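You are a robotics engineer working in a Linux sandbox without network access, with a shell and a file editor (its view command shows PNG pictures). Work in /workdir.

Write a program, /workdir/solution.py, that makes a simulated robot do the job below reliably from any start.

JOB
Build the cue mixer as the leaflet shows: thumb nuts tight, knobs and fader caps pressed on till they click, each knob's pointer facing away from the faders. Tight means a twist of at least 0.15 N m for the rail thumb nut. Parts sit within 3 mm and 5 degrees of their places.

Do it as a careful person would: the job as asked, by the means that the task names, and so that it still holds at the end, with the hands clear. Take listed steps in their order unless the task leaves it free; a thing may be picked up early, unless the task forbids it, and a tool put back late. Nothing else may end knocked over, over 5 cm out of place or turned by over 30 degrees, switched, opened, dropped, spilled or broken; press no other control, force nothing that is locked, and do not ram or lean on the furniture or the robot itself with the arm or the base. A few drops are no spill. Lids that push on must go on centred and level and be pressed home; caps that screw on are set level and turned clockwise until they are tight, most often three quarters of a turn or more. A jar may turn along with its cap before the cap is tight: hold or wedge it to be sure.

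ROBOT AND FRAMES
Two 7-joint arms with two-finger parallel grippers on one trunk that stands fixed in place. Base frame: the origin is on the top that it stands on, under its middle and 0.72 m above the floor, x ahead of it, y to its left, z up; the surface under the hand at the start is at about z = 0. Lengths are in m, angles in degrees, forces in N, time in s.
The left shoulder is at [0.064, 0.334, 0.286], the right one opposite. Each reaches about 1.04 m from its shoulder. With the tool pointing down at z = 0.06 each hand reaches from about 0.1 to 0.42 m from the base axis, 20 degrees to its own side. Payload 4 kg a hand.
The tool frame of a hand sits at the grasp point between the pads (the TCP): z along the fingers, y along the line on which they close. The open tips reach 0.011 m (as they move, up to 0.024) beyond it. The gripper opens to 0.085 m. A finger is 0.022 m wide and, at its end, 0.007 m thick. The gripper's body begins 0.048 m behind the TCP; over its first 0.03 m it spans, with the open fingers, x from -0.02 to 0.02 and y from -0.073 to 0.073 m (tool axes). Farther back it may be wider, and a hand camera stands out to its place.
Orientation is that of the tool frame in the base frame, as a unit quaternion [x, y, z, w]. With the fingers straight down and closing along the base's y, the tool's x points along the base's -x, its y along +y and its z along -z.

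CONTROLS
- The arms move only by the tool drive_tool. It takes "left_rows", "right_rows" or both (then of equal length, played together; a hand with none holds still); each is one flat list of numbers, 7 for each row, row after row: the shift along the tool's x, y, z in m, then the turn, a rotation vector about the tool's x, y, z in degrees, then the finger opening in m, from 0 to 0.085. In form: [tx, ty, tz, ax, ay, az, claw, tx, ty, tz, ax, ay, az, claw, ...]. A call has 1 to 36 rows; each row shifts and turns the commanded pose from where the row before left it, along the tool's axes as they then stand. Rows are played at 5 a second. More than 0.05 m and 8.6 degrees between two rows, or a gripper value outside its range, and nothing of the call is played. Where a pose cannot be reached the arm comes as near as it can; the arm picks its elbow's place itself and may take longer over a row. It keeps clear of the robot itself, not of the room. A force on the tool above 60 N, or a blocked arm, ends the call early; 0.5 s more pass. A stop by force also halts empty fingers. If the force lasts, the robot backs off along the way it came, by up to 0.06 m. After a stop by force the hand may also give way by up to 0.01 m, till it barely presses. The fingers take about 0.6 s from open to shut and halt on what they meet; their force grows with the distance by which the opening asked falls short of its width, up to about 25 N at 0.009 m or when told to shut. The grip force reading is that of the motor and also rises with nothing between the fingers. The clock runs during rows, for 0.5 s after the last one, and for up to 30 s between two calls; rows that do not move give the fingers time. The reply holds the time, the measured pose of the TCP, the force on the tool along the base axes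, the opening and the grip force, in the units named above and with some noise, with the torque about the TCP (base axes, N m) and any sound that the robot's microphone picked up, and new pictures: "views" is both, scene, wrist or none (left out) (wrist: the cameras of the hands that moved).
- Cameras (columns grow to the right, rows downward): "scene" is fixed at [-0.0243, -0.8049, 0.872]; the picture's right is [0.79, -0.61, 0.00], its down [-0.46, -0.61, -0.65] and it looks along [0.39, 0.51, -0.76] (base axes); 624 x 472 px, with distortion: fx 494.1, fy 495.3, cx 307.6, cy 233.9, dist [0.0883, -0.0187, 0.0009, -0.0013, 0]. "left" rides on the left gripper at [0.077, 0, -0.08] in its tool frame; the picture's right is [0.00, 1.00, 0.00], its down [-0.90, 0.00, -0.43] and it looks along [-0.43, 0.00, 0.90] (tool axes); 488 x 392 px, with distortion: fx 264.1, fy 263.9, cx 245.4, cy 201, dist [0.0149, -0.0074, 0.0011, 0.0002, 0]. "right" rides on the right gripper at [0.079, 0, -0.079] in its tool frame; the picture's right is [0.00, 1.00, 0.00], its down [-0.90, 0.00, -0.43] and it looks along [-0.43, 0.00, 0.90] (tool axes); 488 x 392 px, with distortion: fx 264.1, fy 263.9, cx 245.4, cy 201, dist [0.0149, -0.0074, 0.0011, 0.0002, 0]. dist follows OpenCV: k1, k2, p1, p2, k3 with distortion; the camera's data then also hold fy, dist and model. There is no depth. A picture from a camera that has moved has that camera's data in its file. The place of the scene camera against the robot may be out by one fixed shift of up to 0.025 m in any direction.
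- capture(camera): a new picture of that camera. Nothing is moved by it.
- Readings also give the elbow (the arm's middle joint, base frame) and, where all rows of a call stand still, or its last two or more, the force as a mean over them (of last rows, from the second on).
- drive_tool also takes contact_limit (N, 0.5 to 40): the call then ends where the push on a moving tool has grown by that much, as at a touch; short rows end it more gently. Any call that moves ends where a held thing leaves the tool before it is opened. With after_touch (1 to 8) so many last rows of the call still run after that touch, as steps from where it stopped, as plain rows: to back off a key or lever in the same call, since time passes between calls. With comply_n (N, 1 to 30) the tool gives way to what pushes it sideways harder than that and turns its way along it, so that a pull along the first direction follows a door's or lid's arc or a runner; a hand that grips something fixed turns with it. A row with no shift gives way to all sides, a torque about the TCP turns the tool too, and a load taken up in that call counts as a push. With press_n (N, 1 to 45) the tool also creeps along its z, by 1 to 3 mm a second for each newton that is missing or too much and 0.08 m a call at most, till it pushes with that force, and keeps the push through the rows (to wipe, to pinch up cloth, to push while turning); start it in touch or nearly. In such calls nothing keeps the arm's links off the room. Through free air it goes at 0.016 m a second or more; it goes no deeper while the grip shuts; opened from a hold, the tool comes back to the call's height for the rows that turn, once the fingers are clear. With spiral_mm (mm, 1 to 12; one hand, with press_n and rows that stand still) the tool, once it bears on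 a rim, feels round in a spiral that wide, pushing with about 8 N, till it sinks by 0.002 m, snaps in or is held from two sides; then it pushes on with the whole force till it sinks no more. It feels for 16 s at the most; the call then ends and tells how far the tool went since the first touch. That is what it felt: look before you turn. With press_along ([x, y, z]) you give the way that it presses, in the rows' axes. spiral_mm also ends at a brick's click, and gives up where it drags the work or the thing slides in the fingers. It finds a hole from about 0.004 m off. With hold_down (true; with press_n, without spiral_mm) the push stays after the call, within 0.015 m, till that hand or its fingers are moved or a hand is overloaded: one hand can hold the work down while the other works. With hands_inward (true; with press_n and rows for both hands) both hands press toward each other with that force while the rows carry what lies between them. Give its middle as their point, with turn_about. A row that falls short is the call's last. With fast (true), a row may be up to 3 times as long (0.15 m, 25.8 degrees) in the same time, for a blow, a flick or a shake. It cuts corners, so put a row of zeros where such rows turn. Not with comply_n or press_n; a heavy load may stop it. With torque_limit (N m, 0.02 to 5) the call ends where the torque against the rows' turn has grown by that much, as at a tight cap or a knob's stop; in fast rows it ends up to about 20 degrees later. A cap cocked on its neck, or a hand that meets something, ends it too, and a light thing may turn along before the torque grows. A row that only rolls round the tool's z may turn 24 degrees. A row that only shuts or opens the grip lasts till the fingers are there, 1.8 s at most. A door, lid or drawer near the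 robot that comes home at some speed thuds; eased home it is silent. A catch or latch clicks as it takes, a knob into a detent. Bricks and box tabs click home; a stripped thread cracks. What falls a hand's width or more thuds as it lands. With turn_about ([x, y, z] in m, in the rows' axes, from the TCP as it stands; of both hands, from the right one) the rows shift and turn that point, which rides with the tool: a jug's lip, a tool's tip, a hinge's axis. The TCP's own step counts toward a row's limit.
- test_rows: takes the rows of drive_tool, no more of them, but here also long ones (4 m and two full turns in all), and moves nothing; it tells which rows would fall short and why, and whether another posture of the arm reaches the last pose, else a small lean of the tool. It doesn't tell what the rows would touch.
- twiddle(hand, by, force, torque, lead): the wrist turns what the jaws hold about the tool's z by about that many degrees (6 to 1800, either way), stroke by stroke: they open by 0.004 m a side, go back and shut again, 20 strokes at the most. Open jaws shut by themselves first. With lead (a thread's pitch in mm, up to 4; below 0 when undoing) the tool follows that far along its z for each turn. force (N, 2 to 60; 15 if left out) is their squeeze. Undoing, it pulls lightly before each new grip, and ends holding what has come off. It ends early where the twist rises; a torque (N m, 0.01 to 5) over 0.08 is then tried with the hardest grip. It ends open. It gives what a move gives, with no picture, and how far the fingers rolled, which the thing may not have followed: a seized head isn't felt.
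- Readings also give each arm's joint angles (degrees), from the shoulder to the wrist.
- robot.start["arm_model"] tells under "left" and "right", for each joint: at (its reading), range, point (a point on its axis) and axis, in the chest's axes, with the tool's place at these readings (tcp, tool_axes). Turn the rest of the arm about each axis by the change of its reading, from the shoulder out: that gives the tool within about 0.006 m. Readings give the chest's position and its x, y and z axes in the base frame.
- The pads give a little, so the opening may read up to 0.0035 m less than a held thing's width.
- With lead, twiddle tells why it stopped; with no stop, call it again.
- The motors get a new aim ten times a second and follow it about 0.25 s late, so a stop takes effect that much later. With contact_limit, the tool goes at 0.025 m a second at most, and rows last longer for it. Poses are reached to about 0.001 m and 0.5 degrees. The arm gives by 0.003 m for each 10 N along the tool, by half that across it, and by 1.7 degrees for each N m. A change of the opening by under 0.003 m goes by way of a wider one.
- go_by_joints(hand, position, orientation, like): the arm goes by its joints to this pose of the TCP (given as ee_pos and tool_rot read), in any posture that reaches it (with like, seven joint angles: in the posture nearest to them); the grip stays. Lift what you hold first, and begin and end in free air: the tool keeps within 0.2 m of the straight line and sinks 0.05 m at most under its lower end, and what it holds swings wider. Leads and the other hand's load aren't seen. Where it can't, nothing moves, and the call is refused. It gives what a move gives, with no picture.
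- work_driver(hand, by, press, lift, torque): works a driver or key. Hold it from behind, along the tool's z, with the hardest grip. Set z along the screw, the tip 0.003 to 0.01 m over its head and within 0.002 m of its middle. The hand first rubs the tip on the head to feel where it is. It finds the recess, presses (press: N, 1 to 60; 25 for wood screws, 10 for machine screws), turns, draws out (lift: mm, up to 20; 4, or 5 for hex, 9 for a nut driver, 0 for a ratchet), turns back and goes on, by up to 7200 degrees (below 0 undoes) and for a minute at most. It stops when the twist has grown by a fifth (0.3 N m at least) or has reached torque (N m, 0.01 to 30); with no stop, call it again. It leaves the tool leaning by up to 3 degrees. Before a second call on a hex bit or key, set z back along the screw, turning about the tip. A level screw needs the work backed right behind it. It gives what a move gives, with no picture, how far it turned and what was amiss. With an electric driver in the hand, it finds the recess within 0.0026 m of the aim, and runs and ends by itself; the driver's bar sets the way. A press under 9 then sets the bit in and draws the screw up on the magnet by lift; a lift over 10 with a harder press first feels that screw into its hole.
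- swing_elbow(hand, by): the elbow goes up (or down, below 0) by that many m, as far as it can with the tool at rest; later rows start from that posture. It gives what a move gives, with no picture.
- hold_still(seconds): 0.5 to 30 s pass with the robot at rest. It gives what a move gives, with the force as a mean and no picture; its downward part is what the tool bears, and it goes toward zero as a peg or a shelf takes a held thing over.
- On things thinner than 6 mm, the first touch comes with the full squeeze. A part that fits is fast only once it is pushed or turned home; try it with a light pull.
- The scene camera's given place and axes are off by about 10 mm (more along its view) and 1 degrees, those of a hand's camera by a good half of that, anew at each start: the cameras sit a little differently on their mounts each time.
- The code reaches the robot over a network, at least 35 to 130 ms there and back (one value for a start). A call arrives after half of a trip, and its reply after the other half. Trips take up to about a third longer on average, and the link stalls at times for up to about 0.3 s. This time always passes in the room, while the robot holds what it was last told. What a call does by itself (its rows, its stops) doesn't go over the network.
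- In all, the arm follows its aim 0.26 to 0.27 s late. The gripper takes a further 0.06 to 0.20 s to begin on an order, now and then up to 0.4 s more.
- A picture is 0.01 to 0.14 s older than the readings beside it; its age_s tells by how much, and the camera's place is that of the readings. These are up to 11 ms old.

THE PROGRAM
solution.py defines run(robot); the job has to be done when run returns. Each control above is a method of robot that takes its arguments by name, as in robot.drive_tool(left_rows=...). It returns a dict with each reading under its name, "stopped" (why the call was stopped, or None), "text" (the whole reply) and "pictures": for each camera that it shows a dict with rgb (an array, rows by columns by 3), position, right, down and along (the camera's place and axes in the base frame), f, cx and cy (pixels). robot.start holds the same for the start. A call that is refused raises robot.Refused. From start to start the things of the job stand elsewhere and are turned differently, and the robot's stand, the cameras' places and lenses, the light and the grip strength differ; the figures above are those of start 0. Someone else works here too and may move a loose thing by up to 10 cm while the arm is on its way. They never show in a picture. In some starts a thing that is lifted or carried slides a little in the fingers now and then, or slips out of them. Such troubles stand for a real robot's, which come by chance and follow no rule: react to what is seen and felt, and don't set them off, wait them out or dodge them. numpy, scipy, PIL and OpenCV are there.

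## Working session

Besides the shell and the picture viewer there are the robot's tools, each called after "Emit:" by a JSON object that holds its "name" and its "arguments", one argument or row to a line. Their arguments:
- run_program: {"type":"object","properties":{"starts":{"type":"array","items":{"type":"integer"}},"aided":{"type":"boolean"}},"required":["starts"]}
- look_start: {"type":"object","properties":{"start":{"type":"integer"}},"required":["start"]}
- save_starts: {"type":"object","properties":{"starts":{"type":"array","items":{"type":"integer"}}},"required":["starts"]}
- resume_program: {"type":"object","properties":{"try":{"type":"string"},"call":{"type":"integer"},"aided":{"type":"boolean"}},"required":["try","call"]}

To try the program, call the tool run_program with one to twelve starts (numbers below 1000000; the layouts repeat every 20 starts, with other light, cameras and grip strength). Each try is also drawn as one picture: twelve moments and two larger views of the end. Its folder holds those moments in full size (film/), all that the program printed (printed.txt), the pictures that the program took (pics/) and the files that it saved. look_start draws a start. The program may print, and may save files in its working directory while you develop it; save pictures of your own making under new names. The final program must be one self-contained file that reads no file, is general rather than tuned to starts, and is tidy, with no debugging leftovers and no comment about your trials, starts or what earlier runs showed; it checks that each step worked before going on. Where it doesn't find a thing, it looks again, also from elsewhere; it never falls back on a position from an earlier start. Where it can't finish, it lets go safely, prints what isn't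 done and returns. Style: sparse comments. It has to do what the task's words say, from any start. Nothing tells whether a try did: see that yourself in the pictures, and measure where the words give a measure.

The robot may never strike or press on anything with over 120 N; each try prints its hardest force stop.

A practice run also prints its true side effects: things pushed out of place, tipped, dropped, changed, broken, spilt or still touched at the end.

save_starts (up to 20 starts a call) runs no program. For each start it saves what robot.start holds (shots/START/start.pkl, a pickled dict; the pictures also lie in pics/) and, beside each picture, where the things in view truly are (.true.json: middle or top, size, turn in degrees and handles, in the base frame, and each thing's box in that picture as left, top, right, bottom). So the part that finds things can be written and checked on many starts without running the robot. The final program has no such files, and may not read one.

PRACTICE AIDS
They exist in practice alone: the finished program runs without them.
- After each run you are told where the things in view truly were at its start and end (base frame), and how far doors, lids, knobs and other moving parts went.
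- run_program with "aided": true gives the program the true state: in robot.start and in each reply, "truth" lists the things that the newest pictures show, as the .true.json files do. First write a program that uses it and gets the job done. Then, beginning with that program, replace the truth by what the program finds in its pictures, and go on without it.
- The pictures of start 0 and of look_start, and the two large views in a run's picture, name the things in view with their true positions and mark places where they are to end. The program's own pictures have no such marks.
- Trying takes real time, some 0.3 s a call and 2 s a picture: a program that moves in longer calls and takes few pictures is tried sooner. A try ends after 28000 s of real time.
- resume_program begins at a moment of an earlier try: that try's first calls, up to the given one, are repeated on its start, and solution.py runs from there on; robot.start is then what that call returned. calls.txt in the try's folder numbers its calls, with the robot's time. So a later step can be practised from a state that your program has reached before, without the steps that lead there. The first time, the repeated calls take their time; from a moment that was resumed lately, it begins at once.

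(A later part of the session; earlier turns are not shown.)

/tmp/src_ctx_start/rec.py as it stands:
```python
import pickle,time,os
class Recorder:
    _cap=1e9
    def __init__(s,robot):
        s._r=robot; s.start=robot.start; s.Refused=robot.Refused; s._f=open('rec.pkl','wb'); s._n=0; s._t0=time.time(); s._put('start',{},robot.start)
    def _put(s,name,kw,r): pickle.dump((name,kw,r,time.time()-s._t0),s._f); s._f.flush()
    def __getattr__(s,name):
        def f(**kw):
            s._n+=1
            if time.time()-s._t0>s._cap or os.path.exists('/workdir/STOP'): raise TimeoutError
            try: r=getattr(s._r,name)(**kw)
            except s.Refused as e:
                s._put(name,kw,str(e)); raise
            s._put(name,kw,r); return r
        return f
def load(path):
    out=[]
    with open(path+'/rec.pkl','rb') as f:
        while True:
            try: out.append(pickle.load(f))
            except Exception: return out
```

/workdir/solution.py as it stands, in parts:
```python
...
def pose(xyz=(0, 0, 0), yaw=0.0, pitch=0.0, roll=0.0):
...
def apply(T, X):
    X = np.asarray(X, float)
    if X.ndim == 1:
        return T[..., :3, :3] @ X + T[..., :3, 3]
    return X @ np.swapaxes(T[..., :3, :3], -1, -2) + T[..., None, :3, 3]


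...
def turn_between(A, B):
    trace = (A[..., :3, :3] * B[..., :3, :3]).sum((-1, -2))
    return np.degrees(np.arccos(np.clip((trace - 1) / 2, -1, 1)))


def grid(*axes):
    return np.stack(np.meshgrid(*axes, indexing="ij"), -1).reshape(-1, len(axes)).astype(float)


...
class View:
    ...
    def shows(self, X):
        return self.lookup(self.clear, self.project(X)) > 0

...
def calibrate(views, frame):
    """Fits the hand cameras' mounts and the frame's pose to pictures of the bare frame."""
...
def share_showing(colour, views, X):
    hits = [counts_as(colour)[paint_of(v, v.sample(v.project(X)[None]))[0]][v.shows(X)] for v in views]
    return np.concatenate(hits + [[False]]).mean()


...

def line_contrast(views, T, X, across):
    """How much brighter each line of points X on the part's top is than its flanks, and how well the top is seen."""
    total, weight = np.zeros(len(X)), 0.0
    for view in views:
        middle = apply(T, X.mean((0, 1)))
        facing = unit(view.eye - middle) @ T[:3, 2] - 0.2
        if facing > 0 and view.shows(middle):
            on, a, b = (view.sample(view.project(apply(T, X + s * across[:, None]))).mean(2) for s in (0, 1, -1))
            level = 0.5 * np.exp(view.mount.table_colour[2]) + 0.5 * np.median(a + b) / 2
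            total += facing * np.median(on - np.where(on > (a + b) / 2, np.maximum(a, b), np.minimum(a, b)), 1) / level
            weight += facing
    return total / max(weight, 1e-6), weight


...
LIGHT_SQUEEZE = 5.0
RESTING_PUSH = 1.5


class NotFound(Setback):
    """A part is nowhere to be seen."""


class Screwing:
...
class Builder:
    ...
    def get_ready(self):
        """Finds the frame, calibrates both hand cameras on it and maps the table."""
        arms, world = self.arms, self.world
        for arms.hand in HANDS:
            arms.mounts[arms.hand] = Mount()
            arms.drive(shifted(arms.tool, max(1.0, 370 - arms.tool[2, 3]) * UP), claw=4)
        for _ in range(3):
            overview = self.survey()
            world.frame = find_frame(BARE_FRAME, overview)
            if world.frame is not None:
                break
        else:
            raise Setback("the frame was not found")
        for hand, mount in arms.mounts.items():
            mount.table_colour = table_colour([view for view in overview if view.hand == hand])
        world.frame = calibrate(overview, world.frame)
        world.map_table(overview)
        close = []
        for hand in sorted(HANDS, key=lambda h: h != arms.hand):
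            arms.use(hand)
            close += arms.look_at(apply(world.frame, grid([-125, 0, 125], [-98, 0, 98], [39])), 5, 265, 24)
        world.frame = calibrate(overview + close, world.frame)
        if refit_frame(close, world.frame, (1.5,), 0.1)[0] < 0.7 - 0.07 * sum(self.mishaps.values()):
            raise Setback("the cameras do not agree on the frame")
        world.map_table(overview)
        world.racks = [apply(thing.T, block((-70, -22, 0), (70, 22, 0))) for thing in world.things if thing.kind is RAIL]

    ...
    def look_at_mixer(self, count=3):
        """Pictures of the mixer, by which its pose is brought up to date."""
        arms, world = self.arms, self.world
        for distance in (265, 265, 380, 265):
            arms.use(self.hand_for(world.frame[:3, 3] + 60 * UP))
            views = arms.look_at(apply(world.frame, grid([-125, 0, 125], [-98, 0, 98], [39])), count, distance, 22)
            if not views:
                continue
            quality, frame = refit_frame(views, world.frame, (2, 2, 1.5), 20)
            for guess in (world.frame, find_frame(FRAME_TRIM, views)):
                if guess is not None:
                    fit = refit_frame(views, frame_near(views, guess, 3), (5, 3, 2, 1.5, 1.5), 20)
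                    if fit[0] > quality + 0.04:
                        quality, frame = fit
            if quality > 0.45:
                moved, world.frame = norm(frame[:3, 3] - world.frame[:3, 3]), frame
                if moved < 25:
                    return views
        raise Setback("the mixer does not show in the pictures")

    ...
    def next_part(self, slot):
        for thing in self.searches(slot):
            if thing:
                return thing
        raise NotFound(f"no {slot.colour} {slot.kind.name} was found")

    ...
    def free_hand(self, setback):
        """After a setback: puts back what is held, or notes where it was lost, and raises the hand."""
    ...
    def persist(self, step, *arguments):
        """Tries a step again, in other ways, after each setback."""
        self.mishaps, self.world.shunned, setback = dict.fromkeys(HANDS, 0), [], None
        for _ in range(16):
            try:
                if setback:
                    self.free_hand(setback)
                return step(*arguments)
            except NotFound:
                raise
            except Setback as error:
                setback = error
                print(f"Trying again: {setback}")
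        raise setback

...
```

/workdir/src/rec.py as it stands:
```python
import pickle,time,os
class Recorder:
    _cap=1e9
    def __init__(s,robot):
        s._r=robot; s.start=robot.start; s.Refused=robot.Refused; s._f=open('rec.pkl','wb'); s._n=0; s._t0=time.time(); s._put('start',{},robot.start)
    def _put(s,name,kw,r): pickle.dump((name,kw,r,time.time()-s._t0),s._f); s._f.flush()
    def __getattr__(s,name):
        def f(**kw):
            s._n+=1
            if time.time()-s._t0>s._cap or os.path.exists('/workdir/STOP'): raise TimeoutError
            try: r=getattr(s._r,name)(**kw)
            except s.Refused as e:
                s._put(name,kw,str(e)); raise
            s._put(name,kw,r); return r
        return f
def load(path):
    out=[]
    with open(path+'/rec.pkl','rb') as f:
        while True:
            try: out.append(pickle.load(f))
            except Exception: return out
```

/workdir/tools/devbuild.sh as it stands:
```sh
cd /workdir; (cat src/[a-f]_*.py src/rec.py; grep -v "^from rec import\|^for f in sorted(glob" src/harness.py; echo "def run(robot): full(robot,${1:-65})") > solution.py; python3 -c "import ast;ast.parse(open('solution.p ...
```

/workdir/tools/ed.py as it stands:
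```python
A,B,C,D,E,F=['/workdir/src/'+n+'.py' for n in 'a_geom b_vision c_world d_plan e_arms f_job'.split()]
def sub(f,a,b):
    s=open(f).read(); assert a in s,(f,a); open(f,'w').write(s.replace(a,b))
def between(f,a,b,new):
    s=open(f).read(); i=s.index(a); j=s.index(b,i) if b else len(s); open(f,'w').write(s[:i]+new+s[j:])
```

```bash
cd /workdir && python3 - <<'EOF'
exec(open('tools/ed.py').read())
sub(C,'''def line_contrast(views, T, X, across):''','''def stripe_in_front(views, frame):
    """The frame's pose the way round that its orange stripe shows."""
    stripe = grid(np.arange(-100, 101, 10), [-96], [38.6])
    return max(frame @ pose(yaw=[0, 180]), key=lambda T: share_showing("orange", views, apply(T, stripe)))


def line_contrast(views, T, X, across):''')
sub(F,'''        world.frame = calibrate(overview, world.frame)
''','''        world.frame = stripe_in_front(overview, calibrate(overview, world.frame))
        world.frame = calibrate(overview, world.frame)
''')
sub(F,'''                if guess is not None:
                    fit =''','''                if guess is not None:
                    guess = min(guess @ pose(yaw=[0, 180]), key=lambda T: turn_between(T, world.frame))
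                    fit =''')
sub(F,'''RESTING_PUSH = 1.5


class NotFound(Setback):
    """A part is nowhere to be seen."""
''','''RESTING_PUSH = 1.5
SECONDS_ALLOWED = 5400


class Hopeless(Setback):
    """Trying again would not help."""
''')
sub(F,'raise NotFound(f"no','raise Hopeless(f"no')
sub(F,'''                    self.free_hand(setback)
                return step(*arguments)
            except NotFound:''','''                    self.free_hand(setback)
                if self.arms.reply["time_s"] > SECONDS_ALLOWED:
                    raise Hopeless("the job is taking too long")
                return step(*arguments)
            except Hopeless:''')
EOF
grep -n NotFound src/*.py; bash tools/devbuild.sh 62 && cp solution.py /tmp/solution_041.py && python3 tools/smoke.py 027_start65 130 | tail -3; grep -c . /tmp/smoke/log.txt; grep "mixer\|ready\|Traceback" /tmp/smoke/log.txt
```

```text
  2218  13267 110547 solution.py
smoke ok
15
[48]   ! get_ready Setback the arm fell short: None
[110] ready [243.28 316.8 ] 20
[128] mixer [245.6  316.37] 78.79
```

Emit:
{"name": "run_program", "arguments": {
  "starts": [102,111,112,113,114,115,116,117,118,119,122,128],
  "aided": true
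}}

```text
start 102: the program ran to its end; ended at 2153 s after 818 calls; force stops 0; side effects: none; picture: runs/041_start102/film.png
truly, at the start (base frame, m): mixer frame middle [0.31, -0.336, 0.03], turned 0.0 degrees; vocal strip middle [0.37, -0.024, 0.031], turned -90.0 degrees; guitar strip middle [0.282, 0.218, 0.022], turned 141.0 degrees; drum strip middle [0.589, -0.284, 0.022], turned 114.0 degrees; master strip middle [0.294, -0.119, 0.031], turned -76.0 degrees; clamp rail middle [0.434, -0.605, 0.021], turned -90.0 degrees; clamp rail middle [0.474, -0.605, 0.021], turned -90.0 degrees; rail thumb nut middle [0.242, -0.467, 0.008], turned 80.0 degrees; rail thumb nut middle [0.335, -0.834, 0.008], turned -89.0 degrees; rail thumb nut middle [0.141, -0.749, 0.008], turned -54.0 degrees; rail thumb nut middle [0.323, -0.746, 0.008], turned -92.0 degrees; vocal knob middle [0.286, -0.641, 0.018], turned 100.0 degrees; guitar knob middle [0.179, -0.588, 0.009], turned -40.0 degrees; drum knob middle [0.327, -0.454, 0.009], turned 16.0 degrees; vocal knob middle [0.287, -0.496, 0.018], turned -146.0 degrees; guitar knob middle [0.515, -0.381, 0.009], turned -77.0 degrees
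truly, at the end (base frame, m): mixer frame middle [0.31, -0.336, 0.03], turned 0.0 degrees; vocal strip middle [0.244, -0.336, 0.034], turned -1.0 degrees; guitar strip middle [0.288, -0.336, 0.034], turned 0.0 degrees; drum strip middle [0.332, -0.336, 0.034], turned 0.0 degrees; master strip middle [0.376, -0.337, 0.034], turned -1.0 degrees; clamp rail middle [0.311, -0.254, 0.045], turned 0.0 degrees; clamp rail middle [0.31, -0.418, 0.045], turned -1.0 degrees; rail thumb nut middle [0.207, -0.253, 0.057], turned 50.0 degrees; rail thumb nut middle [0.415, -0.255, 0.057], turned -21.0 degrees; rail thumb nut middle [0.413, -0.419, 0.057], turned -17.0 degrees; rail thumb nut middle [0.205, -0.417, 0.057], turned -65.0 degrees; vocal knob middle [0.244, -0.314, 0.052], turned 0.0 degrees; guitar knob middle [0.288, -0.314, 0.052], turned -1.0 degrees; drum knob middle [0.332, -0.314, 0.052], turned -1.0 degrees; vocal knob middle [0.245, -0.279, 0.052], turned 0.0 degrees; guitar knob middle [0.289, -0.279, 0.052], turned 0.0 degrees
The mixer is built.
real 2499 cpu 78 MB 242

start 111: the program ran to its end; ended at 2020 s after 805 calls; force stops 0; side effects: none; picture: runs/041_start111/film.png
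truly, at the start (base frame, m): mixer frame middle [0.304, 0.296, 0.03], turned -112.0 degrees; vocal strip middle [0.446, 0.586, 0.031], turned -76.0 degrees; guitar strip middle [0.462, 0.695, 0.031], turned -101.0 degrees; drum strip middle [0.487, 0.509, 0.029], turned 90.0 degrees; master strip middle [0.314, 0.835, 0.022], turned 63.0 degrees; clamp rail middle [0.434, -0.005, 0.021], turned -90.0 degrees; clamp rail middle [0.474, -0.005, 0.021], turned -90.0 degrees; rail thumb nut middle [0.355, -0.236, 0.008], turned -102.0 degrees; rail thumb nut middle [0.202, 0.053, 0.008], turned -48.0 degrees; rail thumb nut middle [0.262, -0.162, 0.008], turned 131.0 degrees; rail thumb nut middle [0.375, -0.104, 0.017], turned 159.0 degrees; vocal knob middle [0.585, 0.278, 0.009], turned 86.0 degrees; guitar knob middle [0.461, -0.222, 0.009], turned 178.0 degrees; drum knob middle [0.444, -0.17, 0.009], turned 8.0 degrees; vocal knob middle [0.57, 0.225, 0.009], turned 57.0 degrees; guitar knob middle [0.555, 0.329, 0.009], turned -1.0 degrees
truly, at the end (base frame, m): mixer frame middle [0.304, 0.296, 0.03], turned -112.0 degrees; vocal strip middle [0.328, 0.357, 0.034], turned -112.0 degrees; guitar strip middle [0.312, 0.316, 0.034], turned -111.0 degrees; drum strip middle [0.296, 0.275, 0.034], turned -112.0 degrees; master strip middle [0.279, 0.234, 0.034], turned -111.0 degrees; clamp rail middle [0.38, 0.266, 0.045], turned -111.0 degrees; clamp rail middle [0.228, 0.327, 0.045], turned -112.0 degrees; rail thumb nut middle [0.189, 0.229, 0.057], turned -53.0 degrees; rail thumb nut middle [0.418, 0.363, 0.057], turned -11.0 degrees; rail thumb nut middle [0.342, 0.169, 0.057], turned 137.0 degrees; rail thumb nut middle [0.265, 0.423, 0.057], turned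 -142.0 degrees; vocal knob middle [0.348, 0.349, 0.052], turned -111.0 degrees; guitar knob middle [0.332, 0.308, 0.052], turned -113.0 degrees; drum knob middle [0.316, 0.267, 0.052], turned -112.0 degrees; vocal knob middle [0.381, 0.336, 0.052], turned -112.0 degrees; guitar knob middle [0.365, 0.295, 0.052], turned -111.0 degrees
The mixer is built.
real 2383 cpu 45 MB 228

start 112: the program ran to its end; ended at 2337 s after 892 calls; force stops 0; side effects: none; picture: runs/041_start112/film.png
truly, at the start (base frame, m): mixer frame middle [0.328, 0.3, 0.03], turned -90.0 degrees; vocal strip middle [0.37, 0.576, 0.031], turned -90.0 degrees; guitar strip middle [0.363, 0.775, 0.028], turned 144.0 degrees; drum strip middle [0.333, 0.496, 0.031], turned -93.0 degrees; master strip middle [0.37, 0.644, 0.031], turned -90.0 degrees; clamp rail middle [0.434, -0.005, 0.021], turned -90.0 degrees; clamp rail middle [0.474, -0.005, 0.021], turned -90.0 degrees; rail thumb nut middle [0.257, -0.11, 0.017], turned 29.0 degrees; rail thumb nut middle [0.173, 0.041, 0.008], turned 82.0 degrees; rail thumb nut middle [0.331, -0.088, 0.017], turned 159.0 degrees; rail thumb nut middle [0.445, -0.192, 0.008], turned 91.0 degrees; vocal knob middle [0.313, 0.139, 0.009], turned -44.0 degrees; guitar knob middle [0.225, 0.131, 0.009], turned 156.0 degrees; drum knob middle [0.267, -0.17, 0.009], turned 158.0 degrees; vocal knob middle [0.485, 0.408, 0.009], turned 5.0 degrees; guitar knob middle [0.382, 0.144, 0.009], turned -76.0 degrees
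truly, at the end (base frame, m): mixer frame middle [0.328, 0.3, 0.03], turned -90.0 degrees; vocal strip middle [0.328, 0.366, 0.034], turned -90.0 degrees; guitar strip middle [0.328, 0.322, 0.034], turned -90.0 degrees; drum strip middle [0.328, 0.278, 0.034], turned -90.0 degrees; master strip middle [0.328, 0.234, 0.034], turned -90.0 degrees; clamp rail middle [0.409, 0.3, 0.045], turned -90.0 degrees; clamp rail middle [0.247, 0.3, 0.045], turned -90.0 degrees; rail thumb nut middle [0.41, 0.196, 0.057], turned 72.0 degrees; rail thumb nut middle [0.246, 0.404, 0.057], turned 13.0 degrees; rail thumb nut middle [0.41, 0.404, 0.057], turned -179.0 degrees; rail thumb nut middle [0.246, 0.196, 0.057], turned 124.0 degrees; vocal knob middle [0.35, 0.366, 0.052], turned -91.0 degrees; guitar knob middle [0.385, 0.322, 0.052], turned -92.0 degrees; drum knob middle [0.385, 0.278, 0.052], turned -91.0 degrees; vocal knob middle [0.385, 0.366, 0.052], turned -90.0 degrees; guitar knob middle [0.35, 0.322, 0.052], turned -91.0 degrees
The mixer is built.
real 2745 cpu 75 MB 231

start 113: the program ran to its end; ended at 1917 s after 769 calls; force stops 0; side effects: none; picture: runs/041_start113/film.png
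truly, at the start (base frame, m): mixer frame middle [0.307, -0.227, 0.03], turned 52.0 degrees; vocal strip middle [0.208, 0.032, 0.031], turned -45.0 degrees; guitar strip middle [0.112, 0.151, 0.031], turned 119.0 degrees; drum strip middle [0.23, -0.029, 0.031], turned 135.0 degrees; master strip middle [0.16, 0.081, 0.031], turned -45.0 degrees; clamp rail middle [0.664, -0.333, 0.021], turned -45.0 degrees; clamp rail middle [0.692, -0.305, 0.021], turned -45.0 degrees; rail thumb nut middle [0.642, -0.16, 0.008], turned 65.0 degrees; rail thumb nut middle [0.603, -0.546, 0.009], turned 62.0 degrees; rail thumb nut middle [0.725, -0.47, 0.008], turned 159.0 degrees; rail thumb nut middle [0.448, -0.35, 0.011], turned 46.0 degrees; vocal knob middle [0.464, -0.55, 0.009], turned -30.0 degrees; guitar knob middle [0.401, 0.025, 0.009], turned 176.0 degrees; drum knob middle [0.665, -0.431, 0.018], turned 120.0 degrees; vocal knob middle [0.702, -0.556, 0.009], turned 132.0 degrees; guitar knob middle [0.474, -0.49, 0.009], turned -115.0 degrees
truly, at the end (base frame, m): mixer frame middle [0.336, -0.226, 0.03], turned 51.0 degrees; vocal strip middle [0.294, -0.277, 0.034], turned 51.0 degrees; guitar strip middle [0.322, -0.243, 0.034], turned 51.0 degrees; drum strip middle [0.349, -0.209, 0.034], turned 51.0 degrees; master strip middle [0.377, -0.175, 0.034], turned 51.0 degrees; clamp rail middle [0.272, -0.175, 0.045], turned 51.0 degrees; clamp rail middle [0.4, -0.277, 0.045], turned 51.0 degrees; rail thumb nut middle [0.207, -0.255, 0.057], turned 148.0 degrees; rail thumb nut middle [0.338, -0.094, 0.057], turned 148.0 degrees; rail thumb nut middle [0.334, -0.359, 0.057], turned 166.0 degrees; rail thumb nut middle [0.465, -0.197, 0.057], turned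 -130.0 degrees; vocal knob middle [0.25, -0.241, 0.052], turned 53.0 degrees; guitar knob middle [0.278, -0.207, 0.052], turned 49.0 degrees; drum knob middle [0.332, -0.195, 0.052], turned 51.0 degrees; vocal knob middle [0.277, -0.263, 0.052], turned 50.0 degrees; guitar knob middle [0.305, -0.229, 0.052], turned 52.0 degrees
The mixer is built.
real 2202 cpu 47 MB 234

start 114: the program ran to its end; ended at 2022 s after 840 calls; force stops 0; side effects: none; picture: runs/041_start114/film.png
truly, at the start (base frame, m): mixer frame middle [0.316, -0.262, 0.03], turned 67.0 degrees; vocal strip middle [0.211, 0.028, 0.031], turned -42.0 degrees; guitar strip middle [0.048, 0.161, 0.027], turned -77.0 degrees; drum strip middle [0.391, 0.037, 0.028], turned 90.0 degrees; master strip middle [0.147, 0.066, 0.031], turned 139.0 degrees; clamp rail middle [0.664, -0.333, 0.021], turned -45.0 degrees; clamp rail middle [0.692, -0.305, 0.021], turned -45.0 degrees; rail thumb nut middle [0.508, -0.408, 0.017], turned -11.0 degrees; rail thumb nut middle [0.455, -0.485, 0.008], turned 168.0 degrees; rail thumb nut middle [0.416, -0.429, 0.008], turned -58.0 degrees; rail thumb nut middle [0.672, -0.626, 0.008], turned 18.0 degrees; vocal knob middle [0.586, -0.078, 0.009], turned 0.0 degrees; guitar knob middle [0.703, -0.492, 0.009], turned -44.0 degrees; drum knob middle [0.763, -0.474, 0.009], turned 55.0 degrees; vocal knob middle [0.618, -0.61, 0.009], turned -26.0 degrees; guitar knob middle [0.519, -0.049, 0.009], turned -88.0 degrees
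truly, at the end (base frame, m): mixer frame middle [0.343, -0.256, 0.03], turned 66.0 degrees; vocal strip middle [0.316, -0.316, 0.034], turned 66.0 degrees; guitar strip middle [0.334, -0.276, 0.034], turned 66.0 degrees; drum strip middle [0.351, -0.236, 0.034], turned 66.0 degrees; master strip middle [0.37, -0.195, 0.034], turned 67.0 degrees; clamp rail middle [0.268, -0.223, 0.045], turned 66.0 degrees; clamp rail middle [0.418, -0.289, 0.045], turned -114.0 degrees; rail thumb nut middle [0.226, -0.319, 0.057], turned -27.0 degrees; rail thumb nut middle [0.459, -0.194, 0.057], turned -32.0 degrees; rail thumb nut middle [0.376, -0.384, 0.057], turned -58.0 degrees; rail thumb nut middle [0.309, -0.128, 0.057], turned 50.0 degrees; vocal knob middle [0.264, -0.293, 0.052], turned 67.0 degrees; guitar knob middle [0.314, -0.267, 0.052], turned 67.0 degrees; drum knob middle [0.331, -0.227, 0.052], turned 67.0 degrees; vocal knob middle [0.296, -0.307, 0.052], turned 68.0 degrees; guitar knob middle [0.282, -0.253, 0.052], turned 67.0 degrees
The mixer is built.
real 2295 cpu 54 MB 240

start 115: the program ran to its end; ended at 2063 s after 798 calls; force stops 0; side effects: none; picture: runs/041_start115/film.png
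truly, at the start (base frame, m): mixer frame middle [0.264, -0.089, 0.03], turned -15.0 degrees; vocal strip middle [0.383, 0.195, 0.031], turned -99.0 degrees; guitar strip middle [0.365, 0.414, 0.027], turned -141.0 degrees; drum strip middle [0.553, -0.045, 0.022], turned -14.0 degrees; master strip middle [0.35, 0.273, 0.031], turned -101.0 degrees; clamp rail middle [0.434, -0.405, 0.021], turned -90.0 degrees; clamp rail middle [0.474, -0.405, 0.021], turned -90.0 degrees; rail thumb nut middle [0.406, -0.593, 0.008], turned -71.0 degrees; rail thumb nut middle [0.274, -0.561, 0.008], turned -63.0 degrees; rail thumb nut middle [0.188, -0.417, 0.008], turned -16.0 degrees; rail thumb nut middle [0.292, -0.449, 0.017], turned 148.0 degrees; vocal knob middle [0.462, -0.143, 0.009], turned 39.0 degrees; guitar knob middle [0.541, -0.188, 0.009], turned 102.0 degrees; drum knob middle [0.234, -0.251, 0.009], turned -79.0 degrees; vocal knob middle [0.161, -0.252, 0.009], turned 89.0 degrees; guitar knob middle [0.262, -0.49, 0.018], turned -137.0 degrees
truly, at the end (base frame, m): mixer frame middle [0.263, -0.089, 0.03], turned -15.0 degrees; vocal strip middle [0.2, -0.071, 0.034], turned -15.0 degrees; guitar strip middle [0.242, -0.083, 0.034], turned -15.0 degrees; drum strip middle [0.285, -0.095, 0.034], turned -15.0 degrees; master strip middle [0.327, -0.107, 0.034], turned -15.0 degrees; clamp rail middle [0.285, -0.01, 0.045], turned -15.0 degrees; clamp rail middle [0.243, -0.168, 0.045], turned -15.0 degrees; rail thumb nut middle [0.342, -0.196, 0.057], turned -34.0 degrees; rail thumb nut middle [0.385, -0.038, 0.057], turned 24.0 degrees; rail thumb nut middle [0.142, -0.141, 0.057], turned -48.0 degrees; rail thumb nut middle [0.185, 0.017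, 0.057], turned -138.0 degrees; vocal knob middle [0.206, -0.05, 0.052], turned -15.0 degrees; guitar knob middle [0.257, -0.028, 0.052], turned -15.0 degrees; drum knob middle [0.3, -0.04, 0.052], turned -16.0 degrees; vocal knob middle [0.215, -0.016, 0.052], turned -15.0 degrees; guitar knob middle [0.248, -0.062, 0.052], turned -15.0 degrees
The mixer is built.
real 2540 cpu 52 MB 232

start 116: the program ran to its end; ended at 2522 s after 921 calls; force stops 0; side effects: none; picture: runs/041_start116/film.png
truly, at the start (base frame, m): mixer frame middle [0.268, -0.239, 0.03], turned -86.0 degrees; vocal strip middle [0.508, -0.236, 0.022], turned -45.0 degrees; guitar strip middle [0.327, 0.231, 0.028], turned -46.0 degrees; drum strip middle [0.382, -0.049, 0.031], turned 88.0 degrees; master strip middle [0.182, 0.025, 0.021], turned 177.0 degrees; clamp rail middle [0.384, -0.555, 0.021], turned -90.0 degrees; clamp rail middle [0.424, -0.555, 0.021], turned -90.0 degrees; rail thumb nut middle [0.315, -0.58, 0.017], turned -142.0 degrees; rail thumb nut middle [0.391, -0.725, 0.008], turned -82.0 degrees; rail thumb nut middle [0.116, -0.481, 0.008], turned -147.0 degrees; rail thumb nut middle [0.139, -0.424, 0.008], turned -49.0 degrees; vocal knob middle [0.261, -0.805, 0.009], turned -165.0 degrees; guitar knob middle [0.459, -0.398, 0.009], turned 172.0 degrees; drum knob middle [0.218, -0.517, 0.018], turned 144.0 degrees; vocal knob middle [0.263, -0.538, 0.018], turned -20.0 degrees; guitar knob middle [0.28, -0.643, 0.018], turned -15.0 degrees
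truly, at the end (base frame, m): mixer frame middle [0.297, -0.239, 0.03], turned -86.0 degrees; vocal strip middle [0.293, -0.173, 0.034], turned -86.0 degrees; guitar strip middle [0.296, -0.217, 0.034], turned -86.0 degrees; drum strip middle [0.299, -0.261, 0.034], turned -86.0 degrees; master strip middle [0.302, -0.305, 0.034], turned -86.0 degrees; clamp rail middle [0.379, -0.233, 0.045], turned -86.0 degrees; clamp rail middle [0.216, -0.244, 0.045], turned -86.0 degrees; rail thumb nut middle [0.223, -0.348, 0.057], turned -140.0 degrees; rail thumb nut middle [0.386, -0.337, 0.057], turned -43.0 degrees; rail thumb nut middle [0.372, -0.129, 0.057], turned -87.0 degrees; rail thumb nut middle [0.209, -0.14, 0.057], turned -9.0 degrees; vocal knob middle [0.35, -0.17, 0.052], turned -86.0 degrees; guitar knob middle [0.353, -0.213, 0.052], turned -86.0 degrees; drum knob middle [0.356, -0.257, 0.052], turned -86.0 degrees; vocal knob middle [0.315, -0.172, 0.052], turned -88.0 degrees; guitar knob middle [0.318, -0.215, 0.052], turned -86.0 degrees
The mixer is built.
real 2961 cpu 63 MB 229

start 117: the program ran to its end; ended at 1735 s after 705 calls; force stops 0; side effects: none; picture: runs/041_start117/film.png
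truly, at the start (base frame, m): mixer frame middle [0.577, 0.312, 0.03], turned -89.0 degrees; vocal strip middle [0.37, 0.587, 0.031], turned -89.0 degrees; guitar strip middle [0.263, 0.703, 0.031], turned 91.0 degrees; drum strip middle [0.372, 0.519, 0.031], turned -89.0 degrees; master strip middle [0.252, 0.422, 0.022], turned -103.0 degrees; clamp rail middle [0.434, -0.005, 0.021], turned -90.0 degrees; clamp rail middle [0.474, -0.005, 0.021], turned -90.0 degrees; rail thumb nut middle [0.349, -0.112, 0.017], turned 74.0 degrees; rail thumb nut middle [0.278, -0.25, 0.008], turned -53.0 degrees; rail thumb nut middle [0.128, 0.177, 0.008], turned 21.0 degrees; rail thumb nut middle [0.541, 0.146, 0.008], turned 146.0 degrees; vocal knob middle [0.361, 0.143, 0.009], turned -82.0 degrees; guitar knob middle [0.193, 0.012, 0.009], turned 164.0 degrees; drum knob middle [0.294, -0.131, 0.018], turned 90.0 degrees; vocal knob middle [0.395, 0.184, 0.009], turned -137.0 degrees; guitar knob middle [0.281, 0.248, 0.009], turned 60.0 degrees
truly, at the end (base frame, m): mixer frame middle [0.577, 0.313, 0.03], turned -89.0 degrees; vocal strip middle [0.575, 0.379, 0.034], turned -89.0 degrees; guitar strip middle [0.577, 0.335, 0.034], turned -89.0 degrees; drum strip middle [0.577, 0.291, 0.034], turned -89.0 degrees; master strip middle [0.578, 0.246, 0.034], turned -89.0 degrees; clamp rail middle [0.495, 0.31, 0.045], turned -89.0 degrees; clamp rail middle [0.659, 0.314, 0.045], turned -89.0 degrees; rail thumb nut middle [0.497, 0.207, 0.057], turned 71.0 degrees; rail thumb nut middle [0.661, 0.21, 0.057], turned -9.0 degrees; rail thumb nut middle [0.492, 0.415, 0.057], turned 85.0 degrees; rail thumb nut middle [0.656, 0.418, 0.057], turned 168.0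 degrees; vocal knob middle [0.597, 0.379, 0.052], turned -90.0 degrees; guitar knob middle [0.599, 0.335, 0.052], turned -89.0 degrees; drum knob middle [0.599, 0.291, 0.052], turned -88.0 degrees; vocal knob middle [0.632, 0.38, 0.052], turned -88.0 degrees; guitar knob middle [0.634, 0.336, 0.052], turned -89.0 degrees
The mixer is built.
real 2262 cpu 42 MB 229

start 118: the program ran to its end; ended at 2119 s after 825 calls; force stops 0; side effects: none; picture: runs/041_start118/film.png
truly, at the start (base frame, m): mixer frame middle [0.46, 0.342, 0.03], turned -4.0 degrees; vocal strip middle [0.393, 0.723, 0.031], turned 82.0 degrees; guitar strip middle [0.23, 0.833, 0.022], turned 102.0 degrees; drum strip middle [0.248, 0.41, 0.022], turned -160.0 degrees; master strip middle [0.483, 0.583, 0.029], turned -44.0 degrees; clamp rail middle [0.434, -0.005, 0.021], turned -90.0 degrees; clamp rail middle [0.474, -0.005, 0.021], turned -90.0 degrees; rail thumb nut middle [0.453, 0.197, 0.008], turned -89.0 degrees; rail thumb nut middle [0.465, -0.175, 0.008], turned 18.0 degrees; rail thumb nut middle [0.288, 0.219, 0.008], turned -177.0 degrees; rail thumb nut middle [0.383, -0.192, 0.008], turned -124.0 degrees; vocal knob middle [0.209, 0.146, 0.009], turned -45.0 degrees; guitar knob middle [0.281, -0.092, 0.018], turned 12.0 degrees; drum knob middle [0.471, 0.136, 0.009], turned 61.0 degrees; guitar knob middle [0.225, -0.038, 0.009], turned -97.0 degrees; drum knob middle [0.165, 0.274, 0.009], turned -106.0 degrees
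truly, at the end (base frame, m): mixer frame middle [0.46, 0.342, 0.03], turned -4.0 degrees; vocal strip middle [0.395, 0.346, 0.034], turned -4.0 degrees; guitar strip middle [0.439, 0.344, 0.034], turned -4.0 degrees; drum strip middle [0.482, 0.341, 0.034], turned -4.0 degrees; master strip middle [0.527, 0.337, 0.034], turned -4.0 degrees; clamp rail middle [0.455, 0.26, 0.045], turned -4.0 degrees; clamp rail middle [0.466, 0.423, 0.045], turned -4.0 degrees; rail thumb nut middle [0.351, 0.267, 0.057], turned -106.0 degrees; rail thumb nut middle [0.57, 0.417, 0.057], turned 55.0 degrees; rail thumb nut middle [0.362, 0.431, 0.057], turned -156.0 degrees; rail thumb nut middle [0.559, 0.253, 0.057], turned -100.0 degrees; vocal knob middle [0.399, 0.403, 0.052], turned -5.0 degrees; guitar knob middle [0.44, 0.366, 0.052], turned -3.0 degrees; drum knob middle [0.486, 0.398, 0.052], turned -3.0 degrees; vocal knob middle [0.396, 0.368, 0.052], turned -5.0 degrees; guitar knob middle [0.442, 0.401, 0.052], turned -4.0 degrees
The mixer is built.
real 2432 cpu 47 MB 242

start 119: the program ran to its end; ended at 2482 s after 957 calls; force stops 0; side effects: none; picture: runs/041_start119/film.png
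truly, at the start (base frame, m): mixer frame middle [0.217, -0.135, 0.03], turned 179.0 degrees; vocal strip middle [0.533, -0.069, 0.022], turned 86.0 degrees; guitar strip middle [0.445, 0.401, 0.022], turned -79.0 degrees; drum strip middle [0.26, 0.157, 0.03], turned -90.0 degrees; master strip middle [0.37, 0.244, 0.031], turned -90.0 degrees; clamp rail middle [0.434, -0.405, 0.021], turned -90.0 degrees; clamp rail middle [0.474, -0.405, 0.021], turned -90.0 degrees; rail thumb nut middle [0.184, -0.557, 0.008], turned 114.0 degrees; rail thumb nut middle [0.459, -0.57, 0.008], turned -95.0 degrees; rail thumb nut middle [0.341, -0.586, 0.008], turned 3.0 degrees; rail thumb nut middle [0.24, -0.468, 0.009], turned 35.0 degrees; vocal knob middle [0.134, -0.37, 0.009], turned 149.0 degrees; guitar knob middle [0.222, -0.308, 0.009], turned -87.0 degrees; drum knob middle [0.406, -0.169, 0.009], turned 84.0 degrees; vocal knob middle [0.197, -0.419, 0.009], turned -93.0 degrees; guitar knob middle [0.287, -0.426, 0.018], turned -93.0 degrees
truly, at the end (base frame, m): mixer frame middle [0.241, -0.118, 0.03], turned 179.0 degrees; vocal strip middle [0.308, -0.119, 0.034], turned 179.0 degrees; guitar strip middle [0.264, -0.119, 0.034], turned 179.0 degrees; drum strip middle [0.219, -0.117, 0.034], turned 179.0 degrees; master strip middle [0.176, -0.117, 0.034], turned 179.0 degrees; clamp rail middle [0.241, -0.199, 0.045], turned -1.0 degrees; clamp rail middle [0.242, -0.036, 0.045], turned -1.0 degrees; rail thumb nut middle [0.136, -0.198, 0.057], turned -158.0 degrees; rail thumb nut middle [0.139, -0.034, 0.057], turned 1.0 degrees; rail thumb nut middle [0.347, -0.038, 0.057], turned 65.0 degrees; rail thumb nut middle [0.344, -0.202, 0.057],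 turned 103.0 degrees; vocal knob middle [0.307, -0.141, 0.052], turned 180.0 degrees; guitar knob middle [0.263, -0.141, 0.052], turned 179.0 degrees; drum knob middle [0.219, -0.139, 0.052], turned 179.0 degrees; vocal knob middle [0.307, -0.176, 0.052], turned 178.0 degrees; guitar knob middle [0.263, -0.176, 0.052], turned 179.0 degrees
The mixer is built.
real 2952 cpu 63 MB 230

start 122: the program ran to its end; ended at 3324 s after 1236 calls; force stops 0; side effects: none; picture: runs/041_start122/film.png
truly, at the start (base frame, m): mixer frame middle [0.31, -0.336, 0.03], turned 0.0 degrees; vocal strip middle [0.37, -0.024, 0.031], turned -90.0 degrees; guitar strip middle [0.282, 0.218, 0.022], turned 141.0 degrees; drum strip middle [0.589, -0.284, 0.022], turned 114.0 degrees; master strip middle [0.294, -0.119, 0.031], turned -76.0 degrees; clamp rail middle [0.434, -0.605, 0.021], turned -90.0 degrees; clamp rail middle [0.474, -0.605, 0.021], turned -90.0 degrees; rail thumb nut middle [0.242, -0.467, 0.008], turned 80.0 degrees; rail thumb nut middle [0.335, -0.834, 0.008], turned -89.0 degrees; rail thumb nut middle [0.141, -0.749, 0.008], turned -54.0 degrees; rail thumb nut middle [0.323, -0.746, 0.008], turned -92.0 degrees; vocal knob middle [0.286, -0.641, 0.018], turned 100.0 degrees; guitar knob middle [0.179, -0.588, 0.009], turned -40.0 degrees; drum knob middle [0.327, -0.454, 0.009], turned 16.0 degrees; vocal knob middle [0.287, -0.496, 0.018], turned -146.0 degrees; guitar knob middle [0.515, -0.381, 0.009], turned -77.0 degrees
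truly, at the end (base frame, m): mixer frame middle [0.31, -0.336, 0.03], turned 0.0 degrees; vocal strip middle [0.244, -0.336, 0.034], turned 0.0 degrees; guitar strip middle [0.288, -0.337, 0.034], turned 0.0 degrees; drum strip middle [0.332, -0.336, 0.034], turned 0.0 degrees; master strip middle [0.375, -0.337, 0.034], turned 0.0 degrees; clamp rail middle [0.434, -0.605, 0.021], turned -90.0 degrees; clamp rail middle [0.474, -0.605, 0.021], turned -90.0 degrees; rail thumb nut middle [0.332, -0.548, 0.017], turned 53.0 degrees; rail thumb nut middle [0.335, -0.834, 0.008], turned -89.0 degrees; rail thumb nut middle [0.141, -0.749, 0.008], turned -54.0 degrees; rail thumb nut middle [0.323, -0.746, 0.008], turned -92.0 degrees; vocal knob middle [0.286, -0.641, 0.018], turned 100.0 degrees; guitar knob middle [0.179, -0.588, 0.009], turned -40.0 degrees; drum knob middle [0.327, -0.454, 0.009], turned 16.0 degrees; vocal knob middle [0.304, -0.538, 0.018], turned -149.0 degrees; guitar knob middle [0.515, -0.381, 0.009], turned -77.0 degrees
l)(**arguments)
                 ~~~~~~~~~~~~~~~~~~~~~~~~~~~~^^^^^^^^^^^^^
  File "solution.py", line 2134, in f
    if time.time()-s._t0>s._cap or os.path.exists('/workdir/STOP'): raise TimeoutError
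                                                                    ^^^^^^^^^^^^^^^^^^
TimeoutError

real 3723 cpu 274 MB 256

start 128: the program ran to its end; ended at 2320 s after 901 calls; force stops 0; side effects: none; picture: runs/041_start128/film.png
truly, at the start (base frame, m): mixer frame middle [0.266, 0.316, 0.03], turned -1.0 degrees; vocal strip middle [0.252, 0.561, 0.029], turned -72.0 degrees; guitar strip middle [0.34, 0.757, 0.03], turned 128.0 degrees; drum strip middle [0.56, 0.46, 0.022], turned 19.0 degrees; master strip middle [0.37, 0.644, 0.031], turned -90.0 degrees; clamp rail middle [0.434, -0.005, 0.021], turned -90.0 degrees; clamp rail middle [0.474, -0.005, 0.021], turned -90.0 degrees; rail thumb nut middle [0.152, 0.177, 0.008], turned 12.0 degrees; rail thumb nut middle [0.248, -0.232, 0.008], turned -33.0 degrees; rail thumb nut middle [0.418, 0.168, 0.008], turned 159.0 degrees; rail thumb nut middle [0.173, 0.054, 0.008], turned 98.0 degrees; vocal knob middle [0.332, -0.145, 0.009], turned -180.0 degrees; guitar knob middle [0.531, 0.289, 0.009], turned 52.0 degrees; drum knob middle [0.503, 0.162, 0.009], turned -42.0 degrees; vocal knob middle [0.38, -0.183, 0.009], turned -160.0 degrees; guitar knob middle [0.128, -0.111, 0.009], turned -95.0 degrees
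truly, at the end (base frame, m): mixer frame middle [0.31, 0.315, 0.03], turned 0.0 degrees; vocal strip middle [0.245, 0.315, 0.034], turned 0.0 degrees; guitar strip middle [0.288, 0.315, 0.034], turned 0.0 degrees; drum strip middle [0.333, 0.315, 0.034], turned 0.0 degrees; master strip middle [0.377, 0.315, 0.034], turned 0.0 degrees; clamp rail middle [0.31, 0.397, 0.045], turned 0.0 degrees; clamp rail middle [0.31, 0.233, 0.045], turned 0.0 degrees; rail thumb nut middle [0.207, 0.397, 0.057], turned -8.0 degrees; rail thumb nut middle [0.206, 0.233, 0.057], turned -6.0 degrees; rail thumb nut middle [0.415, 0.397, 0.057], turned -164.0 degrees; rail thumb nut middle [0.414, 0.233, 0.057], turned 75.0 degrees; vocal knob middle [0.245, 0.372, 0.052], turned 0.0 degrees; guitar knob middle [0.289, 0.372, 0.052], turned 0.0 degrees; drum knob middle [0.333, 0.337, 0.052], turned -1.0 degrees; vocal knob middle [0.245, 0.337, 0.052], turned 0.0 degrees; guitar knob middle [0.289, 0.337, 0.052], turned 0.0 degrees
The mixer is built.
real 2834 cpu 54 MB 241
```

```bash
cd /workdir && wc -l src/*.py && ls runs | tail -15 && wc -l runs/041_start122/log.txt && head -150 runs/041_start122/log.txt | cut -c1-220
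```

```text
   148 src/a_geom.py
   373 src/b_vision.py
   594 src/c_world.py
   341 src/d_plan.py
   169 src/e_arms.py
   499 src/f_job.py
    74 src/harness.py
    21 src/rec.py
  2219 total
040_start102
040_start111
040_start131
041_start102
041_start111
041_start112
041_start113
041_start114
041_start115
041_start116
041_start117
041_start118
041_start119
041_start122
041_start128
214 runs/041_start122/log.txt
[2] survey
[59] ready [ 309.63 -336.56] 21
[59] move_frame
[69] inspect cream False strip [ 572. -872.   26.] 0
[69] search_near
[77] survey
[124] inspect cream False strip [ 556. -876.   26.] 0
[124] search_near
[140] inspect cream False strip [ 464. -984.   26.] 0
[140] search_near
[156] inspect cream False strip [ 604. -800.   26.] 0
[156] search_near
[171] inspect cream False strip [ 416. -984.   26.] 0
[171] search_near
[186] inspect cream False strip [ 584. -844.   26.] 0
[186] search_near
[202] inspect cream False strip [ 628. -732.   26.] 0
[202] search_near
[220] inspect cream False strip [ 592. -824.   26.] 0
[220] search_near
[234] inspect cream False strip [ 392. -980.   26.] 0
[234] search_near
[250] mixer [ 309.78 -336.7 ] -0.36
[250] on_mixer []
[250] survey
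[288] inspect cream True strip [363. -23.  24.] 79
[288] pick left lean 42 open 12 to [ 596. -116.   22.]
[290]   ! grip Setback the fingers did not get down to the part
[290]   ! take_part Setback the fingers did not get down to the part
[290]   ! fit Setback the fingers did not get down to the part
[290] Trying again: the fingers did not get down to the part
[290] free_hand
[298] inspect cream True strip [370. -24.  31.] 0
[298] pick left lean 0 open 12 to [ 244. -336.   34.]
[307] push True calls 2 h 0.9
[309] DONE cream strip at (-66, 0) 809.6 real 1035
[319] inspect green True strip [282. 218.  22.] 0
[319] pick left lean 0 open 12 to [ 288. -337.   34.]
[329] hold True [-0.9  0.2  0.8] 0.1 2
[331] push True calls 2 h 1.0
[333] DONE green strip at (-22, 0) 876.2 real 1110
[346] inspect yellow True strip [ 589. -284.   22.] 0
[346] pick right lean 0 open 12 to [ 332. -337.   34.]
[355] push True calls 2 h -0.2
[357] DONE yellow strip at (22, 0) 934.6 real 1173
[363] inspect grey True strip [ 294. -119.   31.] 0
[363] pick right lean 0 open 12 to [ 376. -337.   34.]
[372] push True calls 2 h 0.2
[374] DONE grey strip at (66, 0) 989.6 real 1229
[380] mixer [ 309.5 -336.7] -0.39
[380] DOUBT 3 cream strip at (-66, 0) 0.95 [ 0.33 -0.3   0.05] 0.3
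[388] DOUBT 3.5 cream strip at (-66, 0) 0.96 [ 0.5   0.1  -0.16] 0.1
[398] inspect cream True strip [ 241. -351.   29.] 73
[398] make_room
[406] inspect brass True thumb nut [ 242. -467.    8.] 0
[406] pick right lean 24 open 12 to [ 332. -548.   16.]
[410] set_down
[423] inspect cream True strip [ 246. -354.   27.] 77
[423] make_room
[431] inspect red True knob [ 287. -496.   18.] 0
[431] pick right lean 12 open 12 to [ 308. -620.   18.]
[434]   ! grip Setback the grip missed the part
[434]   ! make_room Setback the grip missed the part
[434]   ! take_part Setback the grip missed the part
[434]   ! fit Setback the grip missed the part
[434] Trying again: the grip missed the part
[434] free_hand
[444] inspect cream False strip [ 246. -354.   27.] 77
[444] search_near
[460] inspect cream False strip [ -20. -204.   26.] 0
[460] search_near
[480] inspect cream False strip [-16.  44.  26.] 0
[480] search_near
[501] inspect cream False strip [-20. -12.  26.] 0
[501] search_near
[518] inspect cream False strip [-20.   4.  26.] 0
[518] search_near
[533] inspect cream False strip [192. 376.  26.] 0
[533] search_near
[551] inspect cream False strip [612. 296.  26.] 0
[551] search_near
[568] inspect cream False strip [636.  76.  26.] 0
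[568] search_near
[585] inspect cream False strip [632. 268.  26.] 0
[585] search_near
[602] inspect cream False strip [696.  96.  26.] 0
[602] search_near
[610] survey
[654] inspect cream False strip [-20.  20.  26.] 0
[654] search_near
[673] mixer [ 309.8  -336.67] -0.35
[673] on_mixer []
[673] survey
[714] inspect cream False strip [ 584. -824.   26.] 0
[714] search_near
[729] inspect cream False strip [ 308. -968.   26.] 0
[729] search_near
[746] inspect cream False strip [ 580. -840.   26.] 0
[746] search_near
[764] inspect cream False strip [ 648. -680.   26.] 0
[764] search_near
[778] inspect cream False strip [ 612. -764.   26.] 0
[778] search_near
[792] inspect cream False strip [ 440. -980.   26.] 0
[792] search_near
[811] inspect cream False strip [ 600. -800.   26.] 0
[811] search_near
[826] inspect cream False strip [ 420. -984.   26.] 0
[826] search_near
[842] mixer [ 309.78 -336.61] -0.36
[842] on_mixer []
[842] search_near
[857] inspect cream False strip [ 664. -632.   26.] 0
[857] search_near
[873] inspect cream False strip [ 448. -984.   26.] 0
[873] search_near
[881] search_near
[897] inspect cream False strip [16.  0. 26.] 0
[897] search_near
[912] inspect cream False strip [252. 372.  26.] 0
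[912] search_near
[931] inspect cream False strip [616. 200.  26.] 0
[931] search_near
[948] inspect cream False strip [624. 100.  26.] 0
[948] search_near
[964] inspect cream False strip [640. 296.  26.] 0
[964] search_near
[984] inspect cream False strip [684.  84.  26.] 0
[984] search_near
[1000] inspect cream False strip [668. 348.  26.] 0
[1000] search_near
[1014] inspect cream False strip [620. 120.  26.] 0
[1014] search_near
[1037] inspect cream False strip [700. 288.  26.] 0
[1037] search_near
[1053] inspect cream False strip [648.  48.  26.] 0
[1053] search_near
[1061] search_near
[1078] inspect cream False strip [624. 228.  26.] 0
[1078] search_near
[1098] inspect cream False strip [656.  64.  26.] 0
[1098] search_near
[1106] search_near
[1123] inspect cream False strip [640. 104.  26.] 0
[1123] search_near
[1132] search_near
[1149] inspect cream False strip [ 184. -980.   26.] 0
[1149] search_near
[1158] search_near
[1178] inspect cream False strip [628.  48.  26.] 0
```

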